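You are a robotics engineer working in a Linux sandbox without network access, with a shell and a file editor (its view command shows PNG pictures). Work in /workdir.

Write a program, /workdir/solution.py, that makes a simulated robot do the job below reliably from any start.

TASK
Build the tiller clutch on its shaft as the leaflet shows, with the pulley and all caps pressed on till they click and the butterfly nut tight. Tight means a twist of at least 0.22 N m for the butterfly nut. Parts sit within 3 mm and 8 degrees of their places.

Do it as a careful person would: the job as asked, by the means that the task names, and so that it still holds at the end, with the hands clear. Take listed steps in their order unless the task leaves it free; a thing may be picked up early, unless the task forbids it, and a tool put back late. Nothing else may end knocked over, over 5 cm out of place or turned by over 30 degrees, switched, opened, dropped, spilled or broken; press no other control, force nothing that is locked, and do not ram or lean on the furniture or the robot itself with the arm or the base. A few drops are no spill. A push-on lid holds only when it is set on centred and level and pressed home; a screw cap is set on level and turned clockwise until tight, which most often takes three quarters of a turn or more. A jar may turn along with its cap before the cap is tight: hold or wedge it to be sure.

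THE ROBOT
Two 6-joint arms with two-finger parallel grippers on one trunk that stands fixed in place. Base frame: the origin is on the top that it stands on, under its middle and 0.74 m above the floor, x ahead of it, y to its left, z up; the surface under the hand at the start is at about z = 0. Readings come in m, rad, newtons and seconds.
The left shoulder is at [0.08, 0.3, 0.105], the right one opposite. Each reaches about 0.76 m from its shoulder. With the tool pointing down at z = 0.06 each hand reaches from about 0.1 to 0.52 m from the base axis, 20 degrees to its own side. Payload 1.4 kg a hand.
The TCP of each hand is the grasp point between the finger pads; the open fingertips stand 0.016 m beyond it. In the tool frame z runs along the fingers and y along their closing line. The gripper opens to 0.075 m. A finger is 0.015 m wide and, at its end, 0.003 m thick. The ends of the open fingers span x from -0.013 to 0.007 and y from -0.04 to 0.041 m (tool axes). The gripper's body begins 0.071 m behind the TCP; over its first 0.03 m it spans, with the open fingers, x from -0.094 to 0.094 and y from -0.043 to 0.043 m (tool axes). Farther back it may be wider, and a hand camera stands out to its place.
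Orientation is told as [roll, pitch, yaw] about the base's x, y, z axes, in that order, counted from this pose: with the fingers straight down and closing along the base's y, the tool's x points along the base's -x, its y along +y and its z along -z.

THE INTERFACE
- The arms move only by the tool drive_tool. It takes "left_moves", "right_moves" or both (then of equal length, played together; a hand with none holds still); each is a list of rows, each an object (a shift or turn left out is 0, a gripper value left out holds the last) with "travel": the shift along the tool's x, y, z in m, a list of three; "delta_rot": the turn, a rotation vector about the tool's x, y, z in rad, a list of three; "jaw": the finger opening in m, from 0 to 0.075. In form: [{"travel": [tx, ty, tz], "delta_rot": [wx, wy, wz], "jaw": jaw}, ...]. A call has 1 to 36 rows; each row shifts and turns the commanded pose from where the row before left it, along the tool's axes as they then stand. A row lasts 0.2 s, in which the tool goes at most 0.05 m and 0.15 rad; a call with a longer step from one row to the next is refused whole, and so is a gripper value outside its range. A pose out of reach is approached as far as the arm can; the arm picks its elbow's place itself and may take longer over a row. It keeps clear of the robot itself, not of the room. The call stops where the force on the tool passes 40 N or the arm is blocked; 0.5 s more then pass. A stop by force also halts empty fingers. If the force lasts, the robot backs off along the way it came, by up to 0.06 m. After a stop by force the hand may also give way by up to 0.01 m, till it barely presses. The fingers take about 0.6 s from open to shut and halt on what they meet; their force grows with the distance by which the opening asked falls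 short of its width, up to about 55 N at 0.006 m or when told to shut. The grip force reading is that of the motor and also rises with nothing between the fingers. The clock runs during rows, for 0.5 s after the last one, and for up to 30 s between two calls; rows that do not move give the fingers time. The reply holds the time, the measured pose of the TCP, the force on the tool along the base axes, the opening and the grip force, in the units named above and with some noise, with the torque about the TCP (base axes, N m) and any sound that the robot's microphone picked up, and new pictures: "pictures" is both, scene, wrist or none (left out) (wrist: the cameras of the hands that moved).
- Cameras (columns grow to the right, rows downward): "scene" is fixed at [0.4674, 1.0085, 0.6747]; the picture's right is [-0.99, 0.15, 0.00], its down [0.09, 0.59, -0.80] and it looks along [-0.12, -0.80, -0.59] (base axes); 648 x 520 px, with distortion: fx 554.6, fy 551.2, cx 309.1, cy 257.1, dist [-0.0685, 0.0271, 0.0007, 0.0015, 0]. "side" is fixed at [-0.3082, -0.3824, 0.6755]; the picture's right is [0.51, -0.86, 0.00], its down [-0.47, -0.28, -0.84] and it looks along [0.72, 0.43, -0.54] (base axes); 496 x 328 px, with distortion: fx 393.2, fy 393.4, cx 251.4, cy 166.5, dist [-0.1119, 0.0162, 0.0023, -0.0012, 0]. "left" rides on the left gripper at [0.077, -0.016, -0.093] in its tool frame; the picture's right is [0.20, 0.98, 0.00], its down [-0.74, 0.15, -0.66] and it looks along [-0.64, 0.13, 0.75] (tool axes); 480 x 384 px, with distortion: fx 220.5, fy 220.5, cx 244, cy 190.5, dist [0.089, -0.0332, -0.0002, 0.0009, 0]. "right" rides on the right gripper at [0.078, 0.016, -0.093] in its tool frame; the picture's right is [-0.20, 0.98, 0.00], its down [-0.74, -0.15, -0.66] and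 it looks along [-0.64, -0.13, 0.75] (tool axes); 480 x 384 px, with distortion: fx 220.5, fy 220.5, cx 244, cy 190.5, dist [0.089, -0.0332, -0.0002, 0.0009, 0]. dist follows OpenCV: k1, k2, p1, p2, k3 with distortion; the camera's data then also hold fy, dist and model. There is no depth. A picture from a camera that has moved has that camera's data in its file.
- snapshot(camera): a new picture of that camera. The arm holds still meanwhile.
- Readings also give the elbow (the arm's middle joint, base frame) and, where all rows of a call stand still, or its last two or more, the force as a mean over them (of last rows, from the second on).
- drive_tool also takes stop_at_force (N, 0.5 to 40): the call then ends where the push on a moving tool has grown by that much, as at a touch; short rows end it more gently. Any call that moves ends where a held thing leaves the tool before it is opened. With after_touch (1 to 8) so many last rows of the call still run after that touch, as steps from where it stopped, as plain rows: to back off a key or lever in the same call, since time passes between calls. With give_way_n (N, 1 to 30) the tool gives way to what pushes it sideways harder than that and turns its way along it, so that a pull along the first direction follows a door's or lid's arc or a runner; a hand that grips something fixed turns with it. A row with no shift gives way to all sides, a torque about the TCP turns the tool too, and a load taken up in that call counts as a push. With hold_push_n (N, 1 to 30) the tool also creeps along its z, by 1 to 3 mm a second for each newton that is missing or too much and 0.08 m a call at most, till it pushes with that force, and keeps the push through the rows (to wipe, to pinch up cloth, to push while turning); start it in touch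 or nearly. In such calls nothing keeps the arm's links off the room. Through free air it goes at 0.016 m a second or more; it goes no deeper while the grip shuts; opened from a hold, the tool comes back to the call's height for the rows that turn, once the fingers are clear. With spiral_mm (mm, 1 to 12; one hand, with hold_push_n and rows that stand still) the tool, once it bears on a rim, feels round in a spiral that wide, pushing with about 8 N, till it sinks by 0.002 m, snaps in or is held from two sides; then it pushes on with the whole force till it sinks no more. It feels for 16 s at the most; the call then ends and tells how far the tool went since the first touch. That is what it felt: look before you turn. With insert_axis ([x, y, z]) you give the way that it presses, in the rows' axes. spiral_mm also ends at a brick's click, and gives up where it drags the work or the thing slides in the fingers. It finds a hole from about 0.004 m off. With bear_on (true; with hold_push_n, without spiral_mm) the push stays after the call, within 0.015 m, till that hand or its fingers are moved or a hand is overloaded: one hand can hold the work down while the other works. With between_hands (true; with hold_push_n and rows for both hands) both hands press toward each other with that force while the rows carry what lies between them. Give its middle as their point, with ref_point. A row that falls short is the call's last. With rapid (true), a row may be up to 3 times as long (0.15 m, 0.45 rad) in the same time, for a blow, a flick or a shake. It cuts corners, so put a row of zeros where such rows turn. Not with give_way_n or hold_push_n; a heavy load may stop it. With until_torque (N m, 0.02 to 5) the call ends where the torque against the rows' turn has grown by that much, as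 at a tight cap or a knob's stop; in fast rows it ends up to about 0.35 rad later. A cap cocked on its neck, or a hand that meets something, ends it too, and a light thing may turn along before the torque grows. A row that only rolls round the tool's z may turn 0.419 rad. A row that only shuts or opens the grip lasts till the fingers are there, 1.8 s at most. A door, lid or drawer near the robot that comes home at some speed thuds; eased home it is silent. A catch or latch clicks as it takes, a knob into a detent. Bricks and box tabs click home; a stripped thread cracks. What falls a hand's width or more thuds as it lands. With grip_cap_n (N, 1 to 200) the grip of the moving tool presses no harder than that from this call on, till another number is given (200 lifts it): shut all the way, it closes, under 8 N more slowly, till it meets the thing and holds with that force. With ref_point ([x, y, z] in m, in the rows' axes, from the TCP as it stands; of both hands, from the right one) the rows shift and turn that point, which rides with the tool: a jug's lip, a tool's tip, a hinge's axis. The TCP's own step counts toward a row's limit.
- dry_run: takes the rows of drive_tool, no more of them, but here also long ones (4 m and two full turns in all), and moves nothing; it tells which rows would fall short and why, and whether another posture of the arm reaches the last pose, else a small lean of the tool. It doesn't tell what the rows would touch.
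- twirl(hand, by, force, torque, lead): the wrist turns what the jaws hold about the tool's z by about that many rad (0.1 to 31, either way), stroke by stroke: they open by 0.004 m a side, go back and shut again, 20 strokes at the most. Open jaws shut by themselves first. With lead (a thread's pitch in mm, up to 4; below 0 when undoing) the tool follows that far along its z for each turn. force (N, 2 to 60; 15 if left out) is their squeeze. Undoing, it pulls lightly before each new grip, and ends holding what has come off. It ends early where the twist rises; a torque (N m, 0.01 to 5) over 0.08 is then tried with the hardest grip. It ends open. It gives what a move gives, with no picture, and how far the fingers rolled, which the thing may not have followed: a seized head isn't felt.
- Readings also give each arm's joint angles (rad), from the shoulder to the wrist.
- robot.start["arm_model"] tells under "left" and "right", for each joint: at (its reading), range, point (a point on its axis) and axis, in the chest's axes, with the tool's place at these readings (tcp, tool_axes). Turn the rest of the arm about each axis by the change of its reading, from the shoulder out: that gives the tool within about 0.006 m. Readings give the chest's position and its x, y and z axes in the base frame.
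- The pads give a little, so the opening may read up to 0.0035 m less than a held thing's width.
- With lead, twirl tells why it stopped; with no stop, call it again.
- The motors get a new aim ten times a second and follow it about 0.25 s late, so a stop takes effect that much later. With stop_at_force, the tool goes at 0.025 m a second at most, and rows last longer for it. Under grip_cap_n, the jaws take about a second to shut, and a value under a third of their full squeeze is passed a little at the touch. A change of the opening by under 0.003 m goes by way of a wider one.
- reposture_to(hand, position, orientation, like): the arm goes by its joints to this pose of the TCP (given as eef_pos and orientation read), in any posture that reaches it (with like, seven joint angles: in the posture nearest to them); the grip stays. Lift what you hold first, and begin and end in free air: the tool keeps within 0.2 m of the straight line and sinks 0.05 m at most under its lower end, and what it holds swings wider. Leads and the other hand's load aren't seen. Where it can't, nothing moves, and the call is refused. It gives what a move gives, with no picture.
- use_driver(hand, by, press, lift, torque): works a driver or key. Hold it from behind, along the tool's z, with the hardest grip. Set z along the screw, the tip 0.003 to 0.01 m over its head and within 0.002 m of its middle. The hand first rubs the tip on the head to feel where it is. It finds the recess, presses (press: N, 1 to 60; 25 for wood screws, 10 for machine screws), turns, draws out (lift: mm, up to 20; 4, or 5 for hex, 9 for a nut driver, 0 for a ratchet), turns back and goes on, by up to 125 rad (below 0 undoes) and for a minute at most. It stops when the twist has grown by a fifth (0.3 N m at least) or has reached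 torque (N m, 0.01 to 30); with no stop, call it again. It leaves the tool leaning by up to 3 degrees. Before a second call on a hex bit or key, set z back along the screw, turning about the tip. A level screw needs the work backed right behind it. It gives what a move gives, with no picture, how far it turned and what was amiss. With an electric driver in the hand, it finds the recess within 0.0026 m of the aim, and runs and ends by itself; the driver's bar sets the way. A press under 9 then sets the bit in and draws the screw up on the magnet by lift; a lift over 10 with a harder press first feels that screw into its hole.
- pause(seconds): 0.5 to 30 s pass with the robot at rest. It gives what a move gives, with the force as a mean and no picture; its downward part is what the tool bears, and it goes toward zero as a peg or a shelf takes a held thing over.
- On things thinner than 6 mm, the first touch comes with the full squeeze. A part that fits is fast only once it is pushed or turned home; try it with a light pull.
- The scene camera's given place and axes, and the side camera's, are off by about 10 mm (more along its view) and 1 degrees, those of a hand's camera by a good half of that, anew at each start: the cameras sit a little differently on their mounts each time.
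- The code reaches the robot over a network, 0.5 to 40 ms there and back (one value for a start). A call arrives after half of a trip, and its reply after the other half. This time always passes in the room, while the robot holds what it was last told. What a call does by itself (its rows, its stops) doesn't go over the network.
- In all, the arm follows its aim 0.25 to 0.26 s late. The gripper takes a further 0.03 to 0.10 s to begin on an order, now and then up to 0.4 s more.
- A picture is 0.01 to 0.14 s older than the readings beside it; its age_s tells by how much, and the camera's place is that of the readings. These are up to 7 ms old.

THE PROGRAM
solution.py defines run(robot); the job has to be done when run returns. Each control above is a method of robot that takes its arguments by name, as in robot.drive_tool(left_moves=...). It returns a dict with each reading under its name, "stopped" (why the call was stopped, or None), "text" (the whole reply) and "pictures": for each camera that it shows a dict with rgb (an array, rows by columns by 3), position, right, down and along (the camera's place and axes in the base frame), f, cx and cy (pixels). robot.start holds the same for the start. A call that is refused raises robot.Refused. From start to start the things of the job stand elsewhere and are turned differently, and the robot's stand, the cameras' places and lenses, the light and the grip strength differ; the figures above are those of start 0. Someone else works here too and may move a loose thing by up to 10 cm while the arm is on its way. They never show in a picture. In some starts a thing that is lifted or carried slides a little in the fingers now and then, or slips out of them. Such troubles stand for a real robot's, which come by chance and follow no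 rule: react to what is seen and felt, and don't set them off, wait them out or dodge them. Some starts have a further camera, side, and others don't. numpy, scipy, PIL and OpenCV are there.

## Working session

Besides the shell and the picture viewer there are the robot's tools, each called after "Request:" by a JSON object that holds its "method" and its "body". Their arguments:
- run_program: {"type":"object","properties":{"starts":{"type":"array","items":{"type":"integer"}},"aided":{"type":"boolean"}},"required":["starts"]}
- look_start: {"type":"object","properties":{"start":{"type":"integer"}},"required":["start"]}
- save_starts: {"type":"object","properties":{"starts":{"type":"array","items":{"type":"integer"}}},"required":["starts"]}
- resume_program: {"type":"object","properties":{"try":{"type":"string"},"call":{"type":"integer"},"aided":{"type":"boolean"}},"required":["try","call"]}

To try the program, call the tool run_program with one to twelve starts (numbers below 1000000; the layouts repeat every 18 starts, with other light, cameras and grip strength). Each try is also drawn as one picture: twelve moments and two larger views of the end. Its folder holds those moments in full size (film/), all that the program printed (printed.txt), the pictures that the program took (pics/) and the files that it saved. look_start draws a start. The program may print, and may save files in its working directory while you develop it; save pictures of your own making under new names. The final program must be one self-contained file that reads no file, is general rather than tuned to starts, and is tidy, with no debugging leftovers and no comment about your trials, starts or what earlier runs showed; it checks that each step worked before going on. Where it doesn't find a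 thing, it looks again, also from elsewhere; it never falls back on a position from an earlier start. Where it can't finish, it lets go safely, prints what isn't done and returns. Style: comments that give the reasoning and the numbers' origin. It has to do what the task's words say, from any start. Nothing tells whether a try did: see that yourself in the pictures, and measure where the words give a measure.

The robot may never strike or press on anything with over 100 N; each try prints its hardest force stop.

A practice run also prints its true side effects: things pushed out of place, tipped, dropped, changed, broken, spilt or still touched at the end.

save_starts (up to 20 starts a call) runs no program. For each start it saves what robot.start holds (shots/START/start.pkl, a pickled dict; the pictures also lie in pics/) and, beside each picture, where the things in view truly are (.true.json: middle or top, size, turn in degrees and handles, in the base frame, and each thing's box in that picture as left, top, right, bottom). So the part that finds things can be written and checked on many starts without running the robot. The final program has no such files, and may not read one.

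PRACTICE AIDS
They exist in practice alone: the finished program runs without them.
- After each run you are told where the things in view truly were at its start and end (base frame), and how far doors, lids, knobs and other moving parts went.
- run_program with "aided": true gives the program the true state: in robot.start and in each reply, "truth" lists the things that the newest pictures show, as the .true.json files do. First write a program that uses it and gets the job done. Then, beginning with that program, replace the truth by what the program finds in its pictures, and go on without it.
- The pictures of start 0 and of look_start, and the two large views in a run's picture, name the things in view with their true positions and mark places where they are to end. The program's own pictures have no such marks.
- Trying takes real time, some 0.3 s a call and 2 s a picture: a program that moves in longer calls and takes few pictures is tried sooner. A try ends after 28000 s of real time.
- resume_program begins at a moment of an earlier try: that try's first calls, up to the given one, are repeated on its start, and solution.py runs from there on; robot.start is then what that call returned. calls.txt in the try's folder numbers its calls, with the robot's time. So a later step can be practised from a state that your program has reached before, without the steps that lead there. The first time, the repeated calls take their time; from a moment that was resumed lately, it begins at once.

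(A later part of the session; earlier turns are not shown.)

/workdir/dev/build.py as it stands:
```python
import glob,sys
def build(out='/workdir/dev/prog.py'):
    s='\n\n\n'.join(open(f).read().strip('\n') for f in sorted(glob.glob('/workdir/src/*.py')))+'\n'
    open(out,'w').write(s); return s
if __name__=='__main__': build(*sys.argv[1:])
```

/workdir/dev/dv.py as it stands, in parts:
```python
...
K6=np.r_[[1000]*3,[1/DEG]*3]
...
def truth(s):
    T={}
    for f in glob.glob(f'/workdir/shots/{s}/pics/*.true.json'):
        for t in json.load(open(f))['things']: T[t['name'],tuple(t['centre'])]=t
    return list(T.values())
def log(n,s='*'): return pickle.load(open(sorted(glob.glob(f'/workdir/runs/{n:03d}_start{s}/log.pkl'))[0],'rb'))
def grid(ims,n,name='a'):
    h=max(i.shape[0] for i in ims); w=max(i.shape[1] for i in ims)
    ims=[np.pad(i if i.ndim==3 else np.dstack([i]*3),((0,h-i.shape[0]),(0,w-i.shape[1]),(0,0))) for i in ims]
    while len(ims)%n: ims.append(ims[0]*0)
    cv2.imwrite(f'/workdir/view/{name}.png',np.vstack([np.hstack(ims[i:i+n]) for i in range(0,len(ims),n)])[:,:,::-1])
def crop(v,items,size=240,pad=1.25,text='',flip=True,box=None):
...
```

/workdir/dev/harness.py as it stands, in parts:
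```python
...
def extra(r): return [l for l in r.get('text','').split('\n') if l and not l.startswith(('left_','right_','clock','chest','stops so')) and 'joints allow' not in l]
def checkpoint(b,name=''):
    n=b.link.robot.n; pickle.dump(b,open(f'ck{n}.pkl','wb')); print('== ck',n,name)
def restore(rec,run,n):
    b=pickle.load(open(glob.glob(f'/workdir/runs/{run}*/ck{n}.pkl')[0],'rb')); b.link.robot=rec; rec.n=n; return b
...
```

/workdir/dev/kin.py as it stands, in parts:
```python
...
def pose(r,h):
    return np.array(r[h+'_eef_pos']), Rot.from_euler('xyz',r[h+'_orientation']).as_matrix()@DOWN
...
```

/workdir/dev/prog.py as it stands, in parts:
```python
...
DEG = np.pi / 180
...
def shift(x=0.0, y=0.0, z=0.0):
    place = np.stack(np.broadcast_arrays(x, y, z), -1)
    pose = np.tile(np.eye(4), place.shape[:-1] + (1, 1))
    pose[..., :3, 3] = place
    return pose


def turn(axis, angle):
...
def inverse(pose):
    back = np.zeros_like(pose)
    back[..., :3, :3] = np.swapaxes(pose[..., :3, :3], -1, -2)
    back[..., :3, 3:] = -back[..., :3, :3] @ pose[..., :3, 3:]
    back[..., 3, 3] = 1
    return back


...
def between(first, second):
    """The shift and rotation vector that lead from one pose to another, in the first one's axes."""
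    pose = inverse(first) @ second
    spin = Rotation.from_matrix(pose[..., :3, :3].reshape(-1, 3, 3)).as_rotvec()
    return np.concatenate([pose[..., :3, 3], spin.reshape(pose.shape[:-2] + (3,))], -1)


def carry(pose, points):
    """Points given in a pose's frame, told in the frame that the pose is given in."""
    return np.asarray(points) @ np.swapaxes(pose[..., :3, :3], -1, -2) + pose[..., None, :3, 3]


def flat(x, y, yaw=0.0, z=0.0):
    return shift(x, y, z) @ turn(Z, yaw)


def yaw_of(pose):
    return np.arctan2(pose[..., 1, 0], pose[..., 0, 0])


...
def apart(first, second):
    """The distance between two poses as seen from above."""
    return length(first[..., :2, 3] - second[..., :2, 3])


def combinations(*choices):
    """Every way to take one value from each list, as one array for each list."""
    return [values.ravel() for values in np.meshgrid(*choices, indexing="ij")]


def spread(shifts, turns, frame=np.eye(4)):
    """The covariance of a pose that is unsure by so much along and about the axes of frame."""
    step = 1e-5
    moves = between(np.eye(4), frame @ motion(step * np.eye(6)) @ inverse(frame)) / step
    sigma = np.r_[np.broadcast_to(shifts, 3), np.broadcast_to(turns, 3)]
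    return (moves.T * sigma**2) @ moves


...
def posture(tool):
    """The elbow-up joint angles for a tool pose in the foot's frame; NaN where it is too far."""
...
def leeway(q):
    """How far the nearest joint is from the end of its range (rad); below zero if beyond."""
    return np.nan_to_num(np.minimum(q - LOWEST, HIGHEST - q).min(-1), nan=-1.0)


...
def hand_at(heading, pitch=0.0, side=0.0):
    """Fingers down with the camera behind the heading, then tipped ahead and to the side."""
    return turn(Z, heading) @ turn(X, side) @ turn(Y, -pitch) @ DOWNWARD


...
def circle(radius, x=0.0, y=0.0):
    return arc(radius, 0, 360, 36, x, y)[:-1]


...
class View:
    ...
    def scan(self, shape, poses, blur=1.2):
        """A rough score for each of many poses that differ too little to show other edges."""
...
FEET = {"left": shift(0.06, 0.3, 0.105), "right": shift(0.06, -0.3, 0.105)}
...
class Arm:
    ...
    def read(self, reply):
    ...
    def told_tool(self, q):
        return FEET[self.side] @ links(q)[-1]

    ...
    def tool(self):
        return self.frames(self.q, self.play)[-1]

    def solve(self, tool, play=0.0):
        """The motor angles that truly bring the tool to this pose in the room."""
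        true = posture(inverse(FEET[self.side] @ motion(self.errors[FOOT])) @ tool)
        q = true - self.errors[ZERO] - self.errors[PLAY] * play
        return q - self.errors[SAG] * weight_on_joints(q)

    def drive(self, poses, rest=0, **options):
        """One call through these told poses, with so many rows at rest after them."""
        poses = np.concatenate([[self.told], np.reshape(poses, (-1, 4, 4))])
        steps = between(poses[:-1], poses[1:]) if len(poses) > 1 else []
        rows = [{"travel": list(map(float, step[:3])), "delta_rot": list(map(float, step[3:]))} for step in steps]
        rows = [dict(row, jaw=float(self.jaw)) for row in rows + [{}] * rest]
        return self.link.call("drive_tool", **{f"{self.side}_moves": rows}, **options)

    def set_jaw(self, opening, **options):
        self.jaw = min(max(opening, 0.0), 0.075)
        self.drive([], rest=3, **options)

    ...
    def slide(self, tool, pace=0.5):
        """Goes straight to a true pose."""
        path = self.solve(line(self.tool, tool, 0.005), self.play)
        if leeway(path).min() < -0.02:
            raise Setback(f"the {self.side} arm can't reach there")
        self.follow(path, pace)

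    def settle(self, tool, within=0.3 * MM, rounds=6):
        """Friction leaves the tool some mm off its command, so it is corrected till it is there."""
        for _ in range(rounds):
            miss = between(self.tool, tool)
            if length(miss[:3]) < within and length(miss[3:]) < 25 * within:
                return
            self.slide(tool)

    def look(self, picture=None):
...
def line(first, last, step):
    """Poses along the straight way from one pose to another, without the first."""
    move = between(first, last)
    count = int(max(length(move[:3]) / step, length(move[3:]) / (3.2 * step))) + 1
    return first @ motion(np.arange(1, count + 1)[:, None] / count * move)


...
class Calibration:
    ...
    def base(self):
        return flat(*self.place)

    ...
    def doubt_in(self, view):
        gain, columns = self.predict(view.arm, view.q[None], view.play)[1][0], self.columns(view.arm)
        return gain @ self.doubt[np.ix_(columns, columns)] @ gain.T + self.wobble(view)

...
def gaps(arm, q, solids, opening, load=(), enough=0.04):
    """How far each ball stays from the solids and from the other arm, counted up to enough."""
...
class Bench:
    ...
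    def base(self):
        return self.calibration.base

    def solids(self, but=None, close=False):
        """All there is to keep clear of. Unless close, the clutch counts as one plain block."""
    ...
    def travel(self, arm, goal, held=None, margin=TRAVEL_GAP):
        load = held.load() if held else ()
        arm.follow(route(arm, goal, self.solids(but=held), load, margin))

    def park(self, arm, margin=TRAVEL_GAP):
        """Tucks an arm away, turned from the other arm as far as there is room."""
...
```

```bash
cd /workdir/src
cat > 27_kinds.py <<'E'
# posts: cylinders that enclose the part. width: across the grip. tips: the x and z in the part's
# frame that the fingertips go to. headings: the ways the hand may face, or None for any.
Kind = namedtuple("Kind", "name shape posts width tips headings", defaults=[None])

# Fingers across a shoe's width would foul the shaft, so it is held from end to end.
SHOE = Kind("shoe", shoe_shape, [(x, y, 12.5, 0, 13) for x, y in arc(33, -38, 38, 3)], 64.8, (25.3, 5), (0, np.pi))
PIN_CAP = Kind("pin cap", pin_cap_shape, [(0, 0, 7, 0, 10)], 14, (0, 2.5))
THRUST_WASHER = Kind("thrust washer", partial(washer_shape, 16.75, 6.4), [(0, 0, 17, 0, 3)], 34, (0, -3))
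SLEEVE = Kind("bearing sleeve", sleeve_shape, [(0, 0, 10, 0, 28)], 20, (0, 13))
DRUM = Kind("drum", drum_shape, [(0, 0, 48.5, 0, 27), (0, 0, 15, 27, 50)], 30, (0, 32))
PULLEY = Kind("pulley", pulley_shape, [(0, 0, 28, 0, 18)], 56, (0, 1))
TOP_WASHER = Kind("top washer", partial(washer_shape, 13.8, 5.4), [(0, 0, 14, 0, 3)], 28, (0, -3))
NUT = Kind("butterfly nut", nut_shape, [(0, 0, 9, 0, 10), (14, 0, 6, 3, 21), (-14, 0, 6, 3, 21)], 18, (0, 2), (0, np.pi))
THREAD_CAP = Kind("thread cap", thread_cap_shape, [(0, 0, 7.5, 0, 14)], 15, (0, 3))
BOARD = Kind("peg board", None, [(x, 0, 34, 0, 11) for x in (-32, 0, 32)] + [(x, 0, 8, 0, 28) for x in (-28, 28)], 0, None)


class Thing:
    """A part: its pose in the room, and in the tool's frame (grip) while it is held."""

    def __init__(self, kind, pose=None):
        self.kind, self.pose = kind, pose
        self.grip = None
        self.fitted = False

    def load(self):
        rims = [np.c_[circle(radius, x, y)[::3], np.full(12, low)] for x, y, radius, low, _ in self.kind.posts]
        return carry(self.grip, np.concatenate(rims) * MM)


FINGERTIPS = shift(z=0.016)


def grasp_of(kind, heading, pitch):
    """The tool's pose in a part's frame. A tipped finger's corner dips, so it is held that much higher."""
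    x, z = kind.tips
    return shift(x * MM, 0, (z + FINGER_FRONT * abs(np.sin(pitch))) * MM) @ hand_at(heading, pitch) @ inverse(FINGERTIPS)
E
cd ../dev; cat > exp.py <<'E'
from harness import *
KN={'clutch shoe':SHOE,'pin cap':PIN_CAP,'thrust washer':THRUST_WASHER,'bearing sleeve':SLEEVE,'clutch drum':DRUM,'belt pulley':PULLEY,'top washer':TOP_WASHER,'butterfly nut':NUT,'thread cap':THREAD_CAP,'washer peg board':BOARD}
F11=flat(.3044,.0496); IM=[]
def tpose(b,t): return b.base@inverse(F11)@flat(*t['centre'][:2],t['yaw']*DEG,.021 if t['name'].endswith('washer') else 0)@shift(-.0307*('shoe' in t['name']))
def load_truth(b):
    b.things=[Thing(KN[t['name']],tpose(b,t)) for t in truth(11) if t['name'] in KN]
def last(b): return b.link.robot.log[-1]
def tr(b,th):
    T=[t for t in last(b)['truth'] if KN.get(t['name'],BOARD).name==th.kind.name]; t=min(T,key=lambda t:apart(tpose(b,t),th.pose)+.01*abs(between(tpose(b,t),th.pose)[5])*(th.kind.name=='shoe'),default=None)
    return t and (carry(inverse(F11),[t['centre']])[0]*1000,t['yaw'],t.get('tilt'))
def best(b,a,tools,th,opening,up,cost=0):
    q=a.solve(np.array([tools,shift(z=up)@tools])); ok=np.flatnonzero(leeway(q).min(0)>.03)
    g=gaps(a,q[:,ok],b.solids(but=th,close=True)[1:],opening).min(1).reshape(2,-1).min(0)
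    c=(cost+abs(q[0,:,5])*.3)[ok]-np.minimum(g,.008)*300; return tools[ok[c.argmin()]],g[c.argmin()]
def see(b,a,th,wide=.02):
    v=a.look(); k=th.kind; G=th.pose@flat(*combinations(*[np.arange(-wide,wide+1e-6,.001)]*2))
    f=v.fit(k.shape,th.pose,spread([.02,.02,.0007],[.004,.004,.1 if k.name=='shoe' else 1e-4]),(3,2,2),G[v.scan(k.shape,G).argmax()]); IM.append(crop(v,[(k.shape,f.pose)],200,text=f'{f.score:.2f}')); th.pose=f.pose; return f
def inhand(a,th,v):
    k=th.kind; f=v.fit(k.shape,a.tool@th.grip,spread([.003,.0005,.0007],[.01,.03,.02 if k.name=='shoe' else 1e-4],inverse(th.grip)@shift(z=.011)),(3,2,2)); g=inverse(a.tool)@f.pose
    IM.append(crop(v,[(k.shape,f.pose)],200,2.2 if k.width<25 else 1.3,text=f'{f.score:.2f}')); d=(g[:3,3]-th.grip[:3,3])*1000; th.grip=g; return d
def pick(b,a,th,pitch=0,heads=None):
    k=th.kind; H=np.array(heads or k.headings or np.arange(0,6.28,.1))
    T,g=best(b,a,th.pose@grasp_of(k,H,pitch),th,min(.075,k.width*MM+.016),.05); a.jaw=.075
    b.travel(a,a.solve(shift(z=.045)@T)); old=th.pose
    for t in last(b)['truth']:
        if t['name']=='clutch drum' and k.name=='drum' and apart(tpose(b,t),th.pose)>.01: th.pose=tpose(b,t); return pick(b,a,th,pitch)
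    see(b,a,th); th.pose=flat(*th.pose[:2,3],yaw_of(th.pose),th.pose[2,3]); T=th.pose@inverse(old)@T
    a.jaw=min(.075,k.width*MM+.016); a.slide(shift(z=.02)@T); a.slide(shift(z=.006)@T); a.settle(T,.0008,4); e=between(T,a.tool)*K6
    p=th.pose; see(b,a,th,.003); d=between(p,th.pose)[:3]*1000; t0=a.tool
    a.set_jaw(0); th.grip=inverse(a.tool)@th.pose; th.grip[1,3]=0 if k.name!='shoe' else th.grip[1,3]; o=a.opening
    a.slide(shift(z=.04)@T); print(k.name,'gap',round(g*1000,1),'at',e[:3],'2nd look',d,'open',o,a.opening,last(b)[a.side+'_grip_force'],'inhand',inhand(a,th,a.look()),extra(last(b)))
def hover(b,a,th,seat,top):
    k=th.kind; H=np.arange(0,6.28,.1) if k.name!='shoe' else np.zeros(1); up=(top+8)*MM-seat[2,3]; S=b.base@seat
    T,g=best(b,a,S@turn(Z,H)@inverse(th.grip),th,k.width*MM+.006,up+.005); S=T@th.grip
    b.travel(a,a.solve(shift(z=up+.005)@T),th); a.settle(shift(z=up-.003)@T,.001,2)
    v=a.look(); d=inhand(a,th,v); th.pose=a.tool@th.grip; posts=[]
    for t in b.things:
        for x,y,r,lo,hi in t.kind.posts: c=carry(inverse(b.base)@t.pose,np.array([[x,y,lo]])*MM)[0]/MM; posts.append((c[0],c[1],r+1.5,c[2],c[2]+hi-lo))
    sh=partial(base_shape,posts=posts); f=v.fit(sh,b.base,b.calibration.doubt_in(v)*4,(3,2,2)); IM.append(crop(v,[(sh,f.pose)],200,1,text=f'{f.score:.2f}')); S2=f.pose@inverse(b.base)@S
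    print('  hover gap',round(g*1000,1),'slid',d,'base',(S2-S)[:3,3]*1000,round(f.score,2),f.count); return S2
def rel(a,th,S): return (inverse(S)@a.tool@th.grip@shift(.027*(th.kind.name=='shoe')))[:3,3]*1000-[27*(th.kind.name=='shoe'),0,0]
def down(b,a,th,S,z,step=.002):
    """slow straight command to z above the seat"""
    T=shift(z=z)@S@inverse(th.grip); a.drive(a.told_tool(a.solve(line(a.tool,T,step),a.play))); print('   down',round(z*1000),rel(a,th,S),a.force,extra(last(b)))
def insert(b,a,th,seat,top,push=3):
    S=hover(b,a,th,seat,top); h=top*MM-seat[2,3]
    down(b,a,th,S,h+.002); down(b,a,th,S,h-.006)
    if rel(a,th,S)[2]>h*1000-2:
        a.drive([],rest=3,hold_push_n=8,spiral_mm=3); print('   spiral',rel(a,th,S),a.force,extra(last(b)))
    down(b,a,th,S,-push*.00125,.003); th.pose=S; return S
def release(b,a,th):
    a.set_jaw(th.kind.width*MM+.008); T=a.tool; a.slide(shift(z=.03 if th.kind.name in('shoe','pin cap') else max(.012,.145-T[2,3]))@T); th.grip=None; th.fitted=True
    v=a.look(); IM.append(crop(v,[(th.kind.shape,th.pose)],200,2.5 if th.kind.width<25 else 1.4)); print('  truth',tr(b,th)); grid(IM[-30:],6)
def nxt(b,k): return [t for t in b.things if t.kind.name==k.name and not t.fitted][0]
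E
cd ..; cat > solution.py <<'E'
import sys; sys.path.insert(0,'/workdir/dev')
from exp import *
@guarded
def run(rec):
    b=restore(rec,'010',36); load_truth(b); a=b.arms[0]
    for xy,hd,ang in (((.196,.214),0,335),((.432,.045),np.pi,95),((.232,.436),0,215)):
        th=min(b.things,key=lambda t:apart(t.pose,flat(*xy))); pick(b,a,th,0,[hd]); insert(b,a,th,flat(0,0,ang*DEG,ROTOR_TOP*MM),PIVOT_TOP); release(b,a,th); checkpoint(b)
E
```

```text
(no output)
```

Request:
{"method": "resume_program", "body": {"try": "010_start29", "call": 36, "aided": true}}

```text
start 29: the program ran to its end; ended at 105 s after 22 calls; force stops 0; side effects: none; picture: runs/012_start29/film.png
truly, at the start (base frame, m): clutch shoe middle [0.196, 0.214, 0.007], turned -21.0 degrees; clutch shoe middle [0.432, 0.045, 0.007], turned 177.0 degrees; clutch shoe middle [0.232, 0.436, 0.007], turned -96.0 degrees; thrust washer middle [0.398, 0.227, 0.023], turned -104.0 degrees; bearing sleeve middle [0.422, -0.181, 0.014], turned 136.0 degrees; clutch drum middle [0.309, -0.168, 0.025], turned -88.0 degrees; top washer middle [0.385, 0.173, 0.023], turned -104.0 degrees; pin cap middle [0.251, 0.325, 0.005], turned 177.0 degrees; pin cap middle [0.332, 0.314, 0.005], turned 143.0 degrees; pin cap middle [0.181, 0.136, 0.005], turned 150.0 degrees; belt pulley middle [0.424, -0.274, 0.009], turned -19.0 degrees; butterfly nut middle [0.211, -0.202, 0.011], turned 60.0 degrees; thread cap middle [0.219, -0.065, 0.007], turned 87.0 degrees; washer peg board middle [0.391, 0.2, 0.014], turned -104.0 degrees; clutch leaflet middle [0.594, 0.173, 0.133], turned -94.0 degrees
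truly, at the end (base frame, m): clutch shoe middle [0.332, 0.038, 0.052], turned -25.0 degrees; clutch shoe middle [0.432, 0.045, 0.007], turned 177.0 degrees; clutch shoe middle [0.232, 0.436, 0.007], turned -96.0 degrees; thrust washer middle [0.398, 0.227, 0.023], turned -104.0 degrees; bearing sleeve middle [0.422, -0.181, 0.014], turned 136.0 degrees; clutch drum middle [0.309, -0.168, 0.025], turned -88.0 degrees; top washer middle [0.385, 0.173, 0.023], turned -104.0 degrees; pin cap middle [0.251, 0.325, 0.005], turned 177.0 degrees; pin cap middle [0.332, 0.314, 0.005], turned 143.0 degrees; pin cap middle [0.181, 0.136, 0.005], turned 150.0 degrees; belt pulley middle [0.424, -0.274, 0.009], turned -19.0 degrees; butterfly nut middle [0.211, -0.202, 0.011], turned 60.0 degrees; thread cap middle [0.219, -0.065, 0.007], turned 87.0 degrees; washer peg board middle [0.391, 0.2, 0.014], turned -104.0 degrees; clutch leaflet middle [0.594, 0.173, 0.133], turned -94.0 degrees
shoe gap 3.8 at [0.45 0.27 0.84] 2nd look [ 0.21 -0.5   0.09] open 0.0634 0.0634 50.3 inhand [-0.19  0.56 -0.28] ['taken']
  hover gap 3.9 slid [ 0.12  0.07 -0.16] base [-0.13 -0.21 -0.51] 0.61 317
   down 21 [-0.37 -0.24 18.  ] [ 0.5  0.3 -0.9] []
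   down 13 [-0.67 -0.1  14.72] [ 0.8 -1.1  0.1] []
   down -4 [ 0.18 -0.5  -0.23] [ 0.2 -0.8  2.1] []
  truth (array([ 27.6, -11.6,  52. ]), -25.0, 0)
== ck 58 
e 25, in run
    try: f(rec)
         ~^^^^^
  File "solution.py", line 7, in run
    th=min(b.things,key=lambda t:apart(t.pose,flat(*xy))); pick(b,a,th,0,[hd]); insert(b,a,th,flat(0,0,ang*DEG,ROTOR_TOP*MM),PIVOT_TOP); release(b,a,th); checkpoint(b)
                                                           ~~~~^^^^^^^^^^^^^^^
  File "/workdir/dev/exp.py", line 23, in pick
    T,g=best(b,a,th.pose@grasp_of(k,H,pitch),th,min(.075,k.width*MM+.016),.05); a.jaw=.075
        ~~~~^^^^^^^^^^^^^^^^^^^^^^^^^^^^^^^^^^^^^^^^^^^^^^^^^^^^^^^^^^^^^^^^^^
  File "/workdir/dev/exp.py", line 13, in best
    g=gaps(a,q[:,ok],b.solids(but=th,close=True)[1:],opening).min(1).reshape(2,-1).min(0)
      ~~~~^^^^^^^^^^^^^^^^^^^^^^^^^^^^^^^^^^^^^^^^^^^^^^^^^^^
  File "/workdir/dev/prog.py", line 965, in gaps
    gap = gap.reshape(len(centres), -1)
ValueError: cannot reshape array of size 0 into shape (0,newaxis)

{'drive_tool': (17, 33), 'snapshot': (5, 5)} cpu 1
```

```bash
cd /workdir; cat > solution.py <<'E'
import sys; sys.path.insert(0,'/workdir/dev')
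from exp import *
@guarded
def run(rec):
    b=restore(rec,'012',58); a=b.arms[0]
    for xy,hd,ang,p in (((.432,.045),np.pi,95,.25),((.232,.436),0,215,0)):
        th=min(b.things,key=lambda t:apart(t.pose,flat(*xy))); pick(b,a,th,p,[hd]); insert(b,a,th,flat(0,0,ang*DEG,ROTOR_TOP*MM),PIVOT_TOP); release(b,a,th); checkpoint(b)
    for i,(x,y) in enumerate(PIVOT_PINS*MM):
        th=nxt(b,PIN_CAP); pick(b,a,th,[0,.2,.4][i]); S=insert(b,a,th,flat(x,y,0,.0576),PIVOT_TOP)
        for k in range(8):
            a.drive(line(a.told,shift(z=-.005)@a.told,.003)); print('   press',rel(a,th,S),a.force,extra(last(b)))
            if extra(last(b)): break
        rec.tag='unload'; a.drive(line(a.told,shift(z=.005*(k+1))@a.told,.01)); print('   unload',rel(a,th,S),a.force)
        release(b,a,th); checkpoint(b)
E
```

```text
(no output)
```

Request:
{"method": "resume_program", "body": {"try": "012_start29", "call": 58, "aided": true}}

```text
start 29: the program ran to its end; ended at 132 s after 23 calls; force stops 0; side effects: none; picture: runs/013_start29/film.png
truly, at the start (base frame, m): clutch shoe middle [0.196, 0.214, 0.007], turned -21.0 degrees; clutch shoe middle [0.432, 0.045, 0.007], turned 177.0 degrees; clutch shoe middle [0.232, 0.436, 0.007], turned -96.0 degrees; thrust washer middle [0.398, 0.227, 0.023], turned -104.0 degrees; bearing sleeve middle [0.422, -0.181, 0.014], turned 136.0 degrees; clutch drum middle [0.309, -0.168, 0.025], turned -88.0 degrees; top washer middle [0.385, 0.173, 0.023], turned -104.0 degrees; pin cap middle [0.251, 0.325, 0.005], turned 177.0 degrees; pin cap middle [0.332, 0.314, 0.005], turned 143.0 degrees; pin cap middle [0.181, 0.136, 0.005], turned 150.0 degrees; belt pulley middle [0.424, -0.274, 0.009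], turned -19.0 degrees; butterfly nut middle [0.211, -0.202, 0.011], turned 60.0 degrees; thread cap middle [0.219, -0.065, 0.007], turned 87.0 degrees; washer peg board middle [0.391, 0.2, 0.014], turned -104.0 degrees; clutch leaflet middle [0.594, 0.173, 0.133], turned -94.0 degrees
truly, at the end (base frame, m): clutch shoe middle [0.332, 0.038, 0.052], turned -25.0 degrees; clutch shoe middle [0.302, 0.079, 0.052], turned 95.0 degrees; clutch shoe middle [0.232, 0.436, 0.007], turned -96.0 degrees; thrust washer middle [0.398, 0.227, 0.023], turned -104.0 degrees; bearing sleeve middle [0.422, -0.181, 0.014], turned 136.0 degrees; clutch drum middle [0.309, -0.168, 0.025], turned -88.0 degrees; top washer middle [0.385, 0.173, 0.023], turned -104.0 degrees; pin cap middle [0.251, 0.325, 0.005], turned 177.0 degrees; pin cap middle [0.332, 0.314, 0.005], turned 143.0 degrees; pin cap middle [0.181, 0.136, 0.005], turned 150.0 degrees; belt pulley middle [0.424, -0.274, 0.009], turned -19.0 degrees; butterfly nut middle [0.211, -0.202, 0.011], turned 60.0 degrees; thread cap middle [0.219, -0.065, 0.007], turned 87.0 degrees; washer peg board middle [0.391, 0.2, 0.014], turned -104.0 degrees; clutch leaflet middle [0.594, 0.173, 0.133], turned -94.0 degrees
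shoe gap -4.9 at [0.42 1.08 2.14] 2nd look [-0.21  0.19 -0.02] open 0.0633 0.0633 50.3 inhand [0.15 1.87 0.51] ['taken']
  hover gap -0.6 slid [-0.27  0.13  0.03] base [-0.11 -0.51 -0.88] 0.71 306
   down 21 [ 0.92  1.27 20.34] [-0.8  0.5  0.2] []
   down 13 [ 0.79  1.13 20.14] [-0.8  1.4  3.8] []
   spiral [-0.84  0.18  0.51] [ 0.6  0.1 -0.3] ['the left tool went since the first touch: [0.0015, -0.0016, -0.0198]', 'stopped in row 3 (left hand): it sank and bears again, or is held from two sides; the commanded pose is now the measured one']
   down -4 [-0.82  0.04  0.08] [ 0.7 -0.8  4.6] []
  truth (array([-2.4, 29.4, 52. ]), 95.0, 0)
== ck 81 
e 25, in run
    try: f(rec)
         ~^^^^^
  File "solution.py", line 7, in run
    th=min(b.things,key=lambda t:apart(t.pose,flat(*xy))); pick(b,a,th,p,[hd]); insert(b,a,th,flat(0,0,ang*DEG,ROTOR_TOP*MM),PIVOT_TOP); release(b,a,th); checkpoint(b)
                                                           ~~~~^^^^^^^^^^^^^^^
  File "/workdir/dev/exp.py", line 23, in pick
    T,g=best(b,a,th.pose@grasp_of(k,H,pitch),th,min(.075,k.width*MM+.016),.05); a.jaw=.075
        ~~~~^^^^^^^^^^^^^^^^^^^^^^^^^^^^^^^^^^^^^^^^^^^^^^^^^^^^^^^^^^^^^^^^^^
  File "/workdir/dev/exp.py", line 13, in best
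    g=gaps(a,q[:,ok],b.solids(but=th,close=True)[1:],opening).min(1).reshape(2,-1).min(0)
      ~~~~^^^^^^^^^^^^^^^^^^^^^^^^^^^^^^^^^^^^^^^^^^^^^^^^^^^
  File "/workdir/dev/prog.py", line 965, in gaps
    gap = gap.reshape(len(centres), -1)
ValueError: cannot reshape array of size 0 into shape (0,newaxis)

{'drive_tool': (18, 35), 'snapshot': (5, 6)} cpu 1
```

```bash
cd /workdir; sed -i "s/restore(rec,'012',58)/restore(rec,'013',81)/; s/(((.432,.045),np.pi,95,.25),((.232,.436),0,215,0))/(((.232,.436),np.pi,215,0),)/" solution.py
```

```text
(no output)
```

Request:
{"method": "resume_program", "body": {"try": "013_start29", "call": 81, "aided": true}}

```text
start 29: the program ran to its end; ended at 229 s after 93 calls; force stops 0; side effects: none; picture: runs/014_start29/film.png
truly, at the start (base frame, m): clutch shoe middle [0.196, 0.214, 0.007], turned -21.0 degrees; clutch shoe middle [0.432, 0.045, 0.007], turned 177.0 degrees; clutch shoe middle [0.232, 0.436, 0.007], turned -96.0 degrees; thrust washer middle [0.398, 0.227, 0.023], turned -104.0 degrees; bearing sleeve middle [0.422, -0.181, 0.014], turned 136.0 degrees; clutch drum middle [0.309, -0.168, 0.025], turned -88.0 degrees; top washer middle [0.385, 0.173, 0.023], turned -104.0 degrees; pin cap middle [0.251, 0.325, 0.005], turned 177.0 degrees; pin cap middle [0.332, 0.314, 0.005], turned 143.0 degrees; pin cap middle [0.181, 0.136, 0.005], turned 150.0 degrees; belt pulley middle [0.424, -0.274, 0.009], turned -19.0 degrees; butterfly nut middle [0.211, -0.202, 0.011], turned 60.0 degrees; thread cap middle [0.219, -0.065, 0.007], turned 87.0 degrees; washer peg board middle [0.391, 0.2, 0.014], turned -104.0 degrees; clutch leaflet middle [0.594, 0.173, 0.133], turned -94.0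 degrees
truly, at the end (base frame, m): clutch shoe middle [0.332, 0.038, 0.052], turned -25.0 degrees; clutch shoe middle [0.302, 0.079, 0.052], turned 95.0 degrees; clutch shoe middle [0.281, 0.032, 0.052], turned -145.0 degrees; thrust washer middle [0.398, 0.227, 0.023], turned -104.0 degrees; bearing sleeve middle [0.422, -0.181, 0.014], turned 136.0 degrees; clutch drum middle [0.309, -0.168, 0.025], turned -88.0 degrees; top washer middle [0.385, 0.173, 0.023], turned -104.0 degrees; pin cap middle [0.321, 0.079, 0.063], turned 166.0 degrees; pin cap middle [0.272, 0.05, 0.063], turned 137.0 degrees; pin cap middle [0.321, 0.021, 0.063], turned 142.0 degrees; belt pulley middle [0.424, -0.274, 0.009], turned -19.0 degrees; butterfly nut middle [0.211, -0.202, 0.011], turned 60.0 degrees; thread cap middle [0.219, -0.065, 0.007], turned 87.0 degrees; washer peg board middle [0.391, 0.2, 0.014], turned -104.0 degrees; clutch leaflet middle [0.594, 0.173, 0.133], turned -94.0 degrees
shoe gap 40.0 at [0.19 0.18 0.53] 2nd look [-0.59 -0.22  0.56] open 0.0632 0.0632 50.0 inhand [-0.32  0.55 -0.12] ['taken']
  hover gap -1.6 slid [ 0.16 -0.07 -0.51] base [ 0.79  0.71 -0.17] 0.7 209
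   down 21 [ 0.58 -0.68 19.75] [ 0.4 -0.8 -0.1] []
   down 13 [ 1.04 -0.1  14.3 ] [ 0.6 -0.6 -1.1] []
   down -4 [1.12 0.3  2.65] [-0.9  0.   2.3] []
  truth (array([-23.4, -16.6,  52. ]), -145.0, 0)
== ck 100 
pin cap gap 29.0 at [0.94 0.52 0.67] 2nd look [-0.62 -1.01  0.16] open 0.0128 0.0128 49.8 inhand [-0.08  0.09  0.05] ['taken']
  hover gap 2.4 slid [ 0.25 -0.   -0.12] base [-0.15  0.54 -0.75] 0.63 233
   down 8 [0.1  1.05 8.16] [-0.4 -0.2  0.5] []
   down 0 [-0.87  0.07  0.9 ] [ 0.8 -1.   4.2] []
   down -4 [-0.92 -0.03  0.47] [ 2.5 -0.7  8. ] []
   press [-1.27  0.25 -0.85] [ 1.7 -1.7 10.3] ['heard: snap']
   unload [-1.18  0.29 -0.75] [-1.5  0.3  3.4]
  truth (array([16.6, 29.4, 63. ]), 166.0, 0)
== ck 124 
pin cap gap 40.0 at [1.65 0.44 0.93] 2nd look [-0.84  0.45  0.62] open 0.0128 0.0128 51.0 inhand [-0.78 -0.03  0.08] ['taken']
  hover gap 0.9 slid [ 0.19  0.09 -0.12] base [-0.02 -0.7  -0.71] 0.7 250
   down 8 [-0.49 -1.6   9.42] [ 0.1 -1.1  0. ] []
   down 0 [ 0.21 -1.63  1.78] [-1.1 -0.1  3.9] []
   down -4 [-0.02 -1.28  1.71] [0.4 0.5 6.9] []
   press [-0.04 -1.17  0.7 ] [-0.1  0.   8.5] ['heard: snap']
   unload [-0.04 -1.19  0.89] [-0.4  1.6  3.4]
  truth (array([-32.4,   0.4,  63. ]), 137.0, 0)
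== ck 148 
pin cap gap 12.6 at [ 0.08 -0.68  0.69] 2nd look [-1.12  0.61 -0.26] open 0.0127 0.0127 50.3 inhand [-0.05  0.12 -0.04] ['taken']
  hover gap 2.7 slid [ 0.12  0.09 -0.12] base [-0.87 -0.78 -0.43] 0.58 140
   down 8 [ 0.42 -2.17  8.29] [-0.5  0.5  1.6] []
   down 0 [-1.91 -0.87  1.25] [2.3 1.  0.7] []
   down -4 [-1.99 -0.83  0.44] [-1.4  1.5  4.1] []
   press [-2.1  -0.66  0.34] [-0.1  1.5  8. ] []
   press [-2.38 -0.59 -0.23] [ 0.6  1.9 10.5] []
   press [-1.84 -0.67 -1.34] [-1.3  3.3 10.8] ['heard: snap']
   unload [-1.95 -0.66 -0.76] [-0.1  3.8  1.2]
  truth (array([ 16.6, -28.6,  63. ]), 142.0, 0)
== ck 174 
{'drive_tool': (73, 87), 'snapshot': (20, 18)} cpu 3
```

View /workdir/view/a.png

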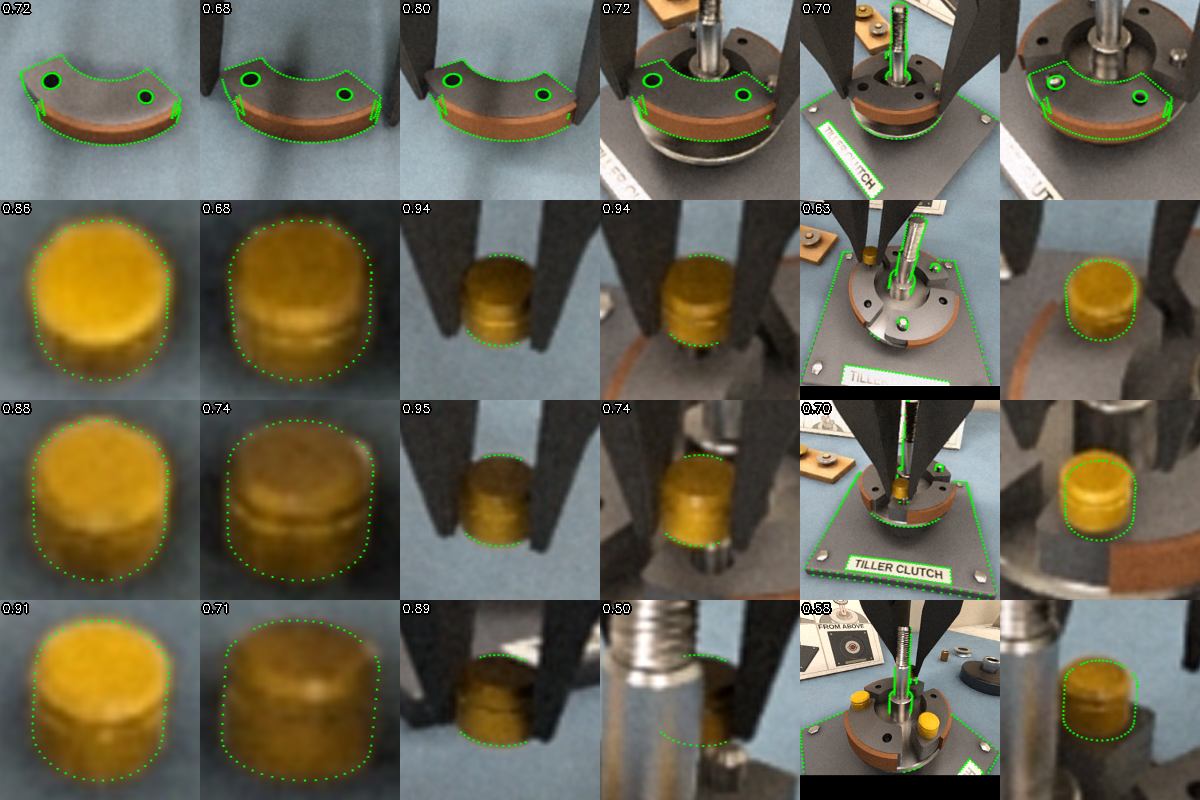

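```bash
cd /workdir; cat >> dev/exp.py <<'E'
def press(b,a,th,S,n=9):
    for k in range(n):
        a.drive(line(a.told,shift(z=-.005)@a.told,.003)); print('   press',rel(a,th,S),a.force,extra(last(b)))
        if extra(last(b)): break
    a.drive(line(a.told,shift(z=.005*(k+1))@a.told,.01)); print('   unload',rel(a,th,S),a.force)
E
cat > solution.py <<'E'
import sys; sys.path.insert(0,'/workdir/dev')
from exp import *
@guarded
def run(rec):
    b=restore(rec,'014',174); l,r=b.arms
    for k,a,z,top in ((THRUST_WASHER,l,65,123),(SLEEVE,r,68,123),(DRUM,r,45,123),(PULLEY,r,73,123),(TOP_WASHER,l,97,123)):
        b.park(l if a is r else r); th=nxt(b,k); pick(b,a,th,.25 if k is DRUM else 0); S=insert(b,a,th,shift(z=z*MM),top,8)
        if k is PULLEY: press(b,a,th,S)
        release(b,a,th); checkpoint(b)
E
```

```text
(no output)
```

Request:
{"method": "resume_program", "body": {"try": "014_start29", "call": 174, "aided": true}}

```text
start 29: the program ran to its end; ended at 240 s after 12 calls; force stops 0; side effects: clutch thrust is still touched; picture: runs/015_start29/film.png
truly, at the start (base frame, m): clutch shoe middle [0.196, 0.214, 0.007], turned -21.0 degrees; clutch shoe middle [0.432, 0.045, 0.007], turned 177.0 degrees; clutch shoe middle [0.232, 0.436, 0.007], turned -96.0 degrees; thrust washer middle [0.398, 0.227, 0.023], turned -104.0 degrees; bearing sleeve middle [0.422, -0.181, 0.014], turned 136.0 degrees; clutch drum middle [0.309, -0.168, 0.025], turned -88.0 degrees; top washer middle [0.385, 0.173, 0.023], turned -104.0 degrees; pin cap middle [0.251, 0.325, 0.005], turned 177.0 degrees; pin cap middle [0.332, 0.314, 0.005], turned 143.0 degrees; pin cap middle [0.181, 0.136, 0.005], turned 150.0 degrees; belt pulley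 middle [0.424, -0.274, 0.009], turned -19.0 degrees; butterfly nut middle [0.211, -0.202, 0.011], turned 60.0 degrees; thread cap middle [0.219, -0.065, 0.007], turned 87.0 degrees; washer peg board middle [0.391, 0.2, 0.014], turned -104.0 degrees; clutch leaflet middle [0.594, 0.173, 0.133], turned -94.0 degrees
truly, at the end (base frame, m): clutch shoe middle [0.332, 0.038, 0.052], turned -25.0 degrees; clutch shoe middle [0.302, 0.079, 0.052], turned 95.0 degrees; thrust washer middle [0.398, 0.227, 0.057], turned -104.0 degrees; bearing sleeve middle [0.422, -0.181, 0.014], turned 136.0 degrees; clutch drum middle [0.309, -0.168, 0.025], turned -88.0 degrees; top washer middle [0.385, 0.173, 0.023], turned -104.0 degrees; pin cap middle [0.321, 0.079, 0.063], turned 166.0 degrees; pin cap middle [0.321, 0.021, 0.063], turned 142.0 degrees; belt pulley middle [0.424, -0.274, 0.009], turned -19.0 degrees; butterfly nut middle [0.211, -0.202, 0.011], turned 60.0 degrees; thread cap middle [0.219, -0.065, 0.007], turned 87.0 degrees; washer peg board middle [0.391, 0.2, 0.014], turned -104.0 degrees; clutch leaflet middle [0.594, 0.173, 0.133], turned -94.0 degrees
thrust washer gap 6.9 at [0.56 0.5  2.42] 2nd look [-1.04 -0.88  0.55] open 0.0327 0.0327 50.2 inhand [-1.01  0.11  0.59] ['taken']
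   b.park(l if a is r else r); th=nxt(b,k); pick(b,a,th,.25 if k is DRUM else 0); S=insert(b,a,th,shift(z=z*MM),top,8)
                                                                                     ~~~~~~^^^^^^^^^^^^^^^^^^^^^^^^^^^^
  File "/workdir/dev/exp.py", line 46, in insert
    S=hover(b,a,th,seat,top); h=top*MM-seat[2,3]
  File "/workdir/dev/exp.py", line 34, in hover
    T,g=best(b,a,S@turn(Z,H)@inverse(th.grip),th,k.width*MM+.006,up+.005); S=T@th.grip
        ~~~~^^^^^^^^^^^^^^^^^^^^^^^^^^^^^^^^^^^^^^^^^^^^^^^^^^^^^^^^^^^^^
  File "/workdir/dev/exp.py", line 13, in best
    g=gaps(a,q[:,ok],b.solids(but=th,close=True)[1:],opening).min(1).reshape(2,-1).min(0)
      ~~~~^^^^^^^^^^^^^^^^^^^^^^^^^^^^^^^^^^^^^^^^^^^^^^^^^^^
  File "/workdir/dev/prog.py", line 965, in gaps
    gap = gap.reshape(len(centres), -1)
ValueError: cannot reshape array of size 0 into shape (0,newaxis)

{'drive_tool': (9, 9), 'snapshot': (3, 3)} cpu 1
```

```bash
cd /workdir/dev; cat > t9.py <<'E'
from dv import *
H=np.arange(0,180,2)*DEG
for z in (.135,.102,.003):
  print('tip z',z,'(range of |heading|)'); 
  for p in (-10,0,5,10,20,30,40,50):
    o=''
    for r in (.1,.15,.2,.25,.3,.35,.4,.45,.5,.55,.6):
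        q=posture(shift(r,0,z-.105)@hand_at(H,p*DEG)@inverse(FINGERTIPS)); h=H[leeway(q)>.02]/DEG; o+=f'{h.min():4.0f}-{h.max():<4.0f}' if len(h) else '    .    '
    print(f'{p:3d}',o)
B=pickle.load(open('B.pkl','rb'))
print([(s,*[int(apart(B[s],FEET[h])*1000) for h in FEET]) for s in range(18)])
for s in range(18):
    for t in truth(s):
        d=[apart(flat(*t['centre'][:2]),FEET[h]) for h in FEET]
        if (min(d)>.53 or min(d)<.14) and 'leaf' not in t['name']: print(s,t['name'],t['centre'][:2],np.array(d),end='; ')
E
python3 t9.py; cd ..; sed -i 's/.25 if k is DRUM else 0/.25/' solution.py
```

```text
tip z 0.135 (range of |heading|)
-10     .        .      50-136   56-132   68-128   84-126  100-126  118-124     .        .        .    
  0     .       0-88     0-128    0-124    0-124   54-122     .        .        .        .        .    
  5    0-18     0-86     0-120    0-122    0-120    0-120     .        .        .        .        .    
 10    0-40     0-82     0-106    0-116    0-114    0-100    0-66      .        .        .        .    
 20    0-42     0-74     0-90     0-98     0-96     0-90     0-78     0-58      .        .        .    
 30    0-32     0-64     0-82     0-88     0-88     0-86     0-80     0-70     0-52      .        .    
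 40    0-12     0-54     0-72     0-80     0-84     0-82     0-78     0-72     0-64     0-46     0-2   
 50     .       0-40     0-64     0-74     0-78     0-78     0-78     0-74     0-68     0-58     0-40  
tip z 0.102 (range of |heading|)
-10    0-96     0-142    0-136    0-132   16-128   56-126   80-126  100-124  124-124     .        .    
  0    0-96     0-132    0-128    0-124    0-124    0-122   46-122  118-120     .        .        .    
  5    0-92     0-126    0-122    0-122    0-120    0-120    0-120     .        .        .        .    
 10    0-86     0-120    0-118    0-118    0-118    0-118    0-116    0-54      .        .        .    
 20    0-70     0-102    0-110    0-110    0-110    0-110    0-96     0-76     0-42      .        .    
 30    0-48     0-84     0-98     0-102    0-102    0-98     0-90     0-80     0-64     0-32      .    
 40    0-18     0-70     0-86     0-92     0-92     0-90     0-86     0-80     0-70     0-54     0-26  
 50     .       0-52     0-76     0-82     0-86     0-84     0-82     0-78     0-72     0-62     0-48  
tip z 0.003 (range of |heading|)
-10    0-158    0-142    0-136    0-132    0-128    0-126    0-126   58-124   88-124  118-122     .    
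  0    0-138    0-132    0-128    0-124    0-124    0-122    0-122    0-120   82-120     .        .    
  5    0-130    0-126    0-122    0-122    0-120    0-120    0-120    0-118   64-118     .        .    
 10    0-122    0-120    0-118    0-118    0-118    0-118    0-118    0-116    0-114     .        .    
 20    0-104    0-108    0-110    0-110    0-110    0-112    0-112    0-112    0-92     0-34      .    
 30    0-84     0-94     0-98     0-102    0-104    0-104    0-106    0-106    0-88     0-62     0-20  
 40    8-60     0-78     0-88     0-92     0-96     0-98     0-98     0-96     0-86     0-70     0-48  
 50     .      10-62     0-76     0-82     0-86     0-90     0-92     0-90     0-84     0-72     0-58  
[(0, 365, 567), (1, 462, 483), (2, 597, 358), (3, 617, 327), (4, 344, 410), (5, 567, 302), (6, 341, 429), (7, 581, 352), (8, 499, 567), (9, 570, 327), (10, 569, 345), (11, 358, 416), (12, 421, 504), (13, 282, 535), (14, 603, 320), (15, 463, 491), (16, 573, 365), (17, 409, 494)]
0 clutch shoe [0.548, 0.53] [0.54 0.96]; 0 thrust washer [0.64, 0.325] [0.58 0.85]; 0 washer peg board [0.614, 0.313] [0.55 0.83]; 1 bearing sleeve [0.742, 0.019] [0.74 0.75]; 1 clutch drum [0.572, -0.158] [0.69 0.53]; 1 thread cap [0.635, 0.156] [0.59 0.73]; 2 clutch drum [0.59, -0.27] [0.78 0.53]; 2 thread cap [0.658, -0.391] [0.91 0.6 ]; 3 butterfly nut [0.169, -0.354] [0.66 0.12]; 4 clutch shoe [0.144, 0.291] [0.08 0.6 ]; 7 bearing sleeve [0.597, -0.162] [0.71 0.55]; 7 belt pulley [0.696, -0.284] [0.86 0.64]; 8 clutch drum [0.664, 0.156] [0.62 0.76]; 8 belt pulley [0.695, 0.03] [0.69 0.72]; 10 clutch shoe [0.545, 0.079] [0.53 0.62]; 10 bearing sleeve [0.164, -0.256] [0.57 0.11]; 12 belt pulley [0.683, 0.231] [0.63 0.82]; 12 thread cap [0.741, 0.003] [0.74 0.75]; 13 bearing sleeve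 [0.552, -0.075] [0.62 0.54]; 14 thread cap [0.599, -0.391] [0.88 0.55]; 15 clutch drum [0.613, 0.109] [0.59 0.69]; 15 belt pulley [0.697, -0.191] [0.8  0.65]; 15 thread cap [0.78, -0.044] [0.8  0.76]; 16 clutch drum [0.62, -0.389] [0.89 0.57]; 17 pin cap [0.17, 0.296] [0.11 0.61]; 17 belt pulley [0.679, 0.112] [0.65 0.74]; 17 butterfly nut [0.582, -0.127] [0.67 0.55]; 17 thread cap [0.645, -0.147] [0.74 0.6 ]; 
```

Request:
{"method": "resume_program", "body": {"try": "014_start29", "call": 174, "aided": true}}

```text
start 29: the program ran to its end; ended at 296 s after 55 calls; force stops 0; side effects: clutch drum is still touched; picture: runs/016_start29/film.png
truly, at the start (base frame, m): clutch shoe middle [0.196, 0.214, 0.007], turned -21.0 degrees; clutch shoe middle [0.432, 0.045, 0.007], turned 177.0 degrees; clutch shoe middle [0.232, 0.436, 0.007], turned -96.0 degrees; thrust washer middle [0.398, 0.227, 0.023], turned -104.0 degrees; bearing sleeve middle [0.422, -0.181, 0.014], turned 136.0 degrees; clutch drum middle [0.309, -0.168, 0.025], turned -88.0 degrees; top washer middle [0.385, 0.173, 0.023], turned -104.0 degrees; pin cap middle [0.251, 0.325, 0.005], turned 177.0 degrees; pin cap middle [0.332, 0.314, 0.005], turned 143.0 degrees; pin cap middle [0.181, 0.136, 0.005], turned 150.0 degrees; belt pulley middle [0.424, -0.274, 0.009], turned -19.0 degrees; butterfly nut middle [0.211, -0.202, 0.011], turned 60.0 degrees; thread cap middle [0.219, -0.065, 0.007], turned 87.0 degrees; washer peg board middle [0.391, 0.2, 0.014], turned -104.0 degrees; clutch leaflet middle [0.594, 0.173, 0.133], turned -94.0 degrees
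truly, at the end (base frame, m): clutch shoe middle [0.332, 0.038, 0.052], turned -25.0 degrees; clutch shoe middle [0.302, 0.08, 0.052], turned 95.0 degrees; clutch shoe middle [0.281, 0.032, 0.052], turned -145.0 degrees; thrust washer middle [0.305, 0.05, 0.068], turned -125.0 degrees; bearing sleeve middle [0.305, 0.05, 0.083], turned 172.0 degrees; clutch drum middle [0.302, -0.173, 0.049], turned -88.0 degrees; top washer middle [0.384, 0.174, 0.023], turned -103.0 degrees; pin cap middle [0.321, 0.079, 0.063], turned 166.0 degrees; pin cap middle [0.272, 0.05, 0.063], turned 137.0 degrees; pin cap middle [0.321, 0.021, 0.063], turned 142.0 degrees; belt pulley middle [0.424, -0.274, 0.009], turned -19.0 degrees; butterfly nut middle [0.211, -0.202, 0.011], turned 60.0 degrees; thread cap middle [0.219, -0.065, 0.007], turned 87.0 degrees; washer peg board middle [0.39, 0.201, 0.014], turned -103.0 degrees; clutch leaflet middle [0.594, 0.173, 0.133], turned -94.0 degrees
thrust washer gap 7.3 at [0.88 0.84 1.7 ] 2nd look [0.05 0.01 0.  ] open 0.0328 0.0328 50.2 inhand [-0.3  -0.12  0.13] ['taken']
  hover gap 2.5 slid [-0.26  0.05  0.3 ] base [-0.61 -0.61 -0.37] 0.61 179
   down 60 [-1.37 -0.49 56.6 ] [ 0.5 -1.2 -0.4] []
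   down 52 [-0.7  -0.71 48.57] [ 0.8 -0.6 -0.8] []
   down -10 [-0.07  0.49 -0.14] [ 1.  -0.1  4.9] []
  truth (array([ 0.6,  0.4, 68. ]), -125.0, 0)
== ck 196 
bearing sleeve gap 40.0 at [ 0.1  -0.29  0.7 ] 2nd look [-0.57 -0.27 -0.17] open 0.0188 0.0188 50.3 inhand [-0.12 -0.17  0.23] ['taken']
  hover gap 7.1 slid [-0.29 -0.11 -0.02] base [ 0.77  0.03 -0.46] 0.6 142
   down 57 [ 2.47 -0.26 56.22] [-1.5 -3.  -1.7] []
   down 49 [-0.51 -0.33 52.62] [-0.1 -1.2 -0.4] []
   down -10 [-0.51 -0.64 -1.68] [1.1 2.4 7. ] []
  truth (array([ 0.6,  0.4, 83. ]), 172.0, 0)
== ck 218 
drum gap 40.0 at [-0.04 -0.24  0.16] 2nd look [-0.54 -0.45  0.24] open 0.0295 0.0295 49.2 inhand [-0.08 -0.03 -0.24] ['taken']
^
  File "solution.py", line 7, in run
    b.park(l if a is r else r); th=nxt(b,k); pick(b,a,th,.25); S=insert(b,a,th,shift(z=z*MM),top,8)
                                                                 ~~~~~~^^^^^^^^^^^^^^^^^^^^^^^^^^^^
  File "/workdir/dev/exp.py", line 46, in insert
    S=hover(b,a,th,seat,top); h=top*MM-seat[2,3]
  File "/workdir/dev/exp.py", line 34, in hover
    T,g=best(b,a,S@turn(Z,H)@inverse(th.grip),th,k.width*MM+.006,up+.005); S=T@th.grip
        ~~~~^^^^^^^^^^^^^^^^^^^^^^^^^^^^^^^^^^^^^^^^^^^^^^^^^^^^^^^^^^^^^
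  File "/workdir/dev/exp.py", line 13, in best
    g=gaps(a,q[:,ok],b.solids(but=th,close=True)[1:],opening).min(1).reshape(2,-1).min(0)
      ~~~~^^^^^^^^^^^^^^^^^^^^^^^^^^^^^^^^^^^^^^^^^^^^^^^^^^^
  File "/workdir/dev/prog.py", line 965, in gaps
    gap = gap.reshape(len(centres), -1)
ValueError: cannot reshape array of size 0 into shape (0,newaxis)

{'drive_tool': (42, 82), 'snapshot': (13, 14)} cpu 2
```

```bash
cd /workdir; sed -i "s/restore(rec,'014',174)/restore(rec,'016',218)/; s/(THRUST_WASHER,l,65,123),(SLEEVE,r,68,123),//; s/pick(b,a,th,.25)/pick(b,a,th,.45 if k is DRUM else .3)/" solution.py
python3 - <<'E'
s=open('dev/exp.py').read()
s=s.replace("h=top*MM-seat[2,3]\n","h=top*MM-seat[2,3]-.023*(th.kind.name=='drum')\n")
open('dev/exp.py','w').write(s)
E
```

```text
(no output)
```

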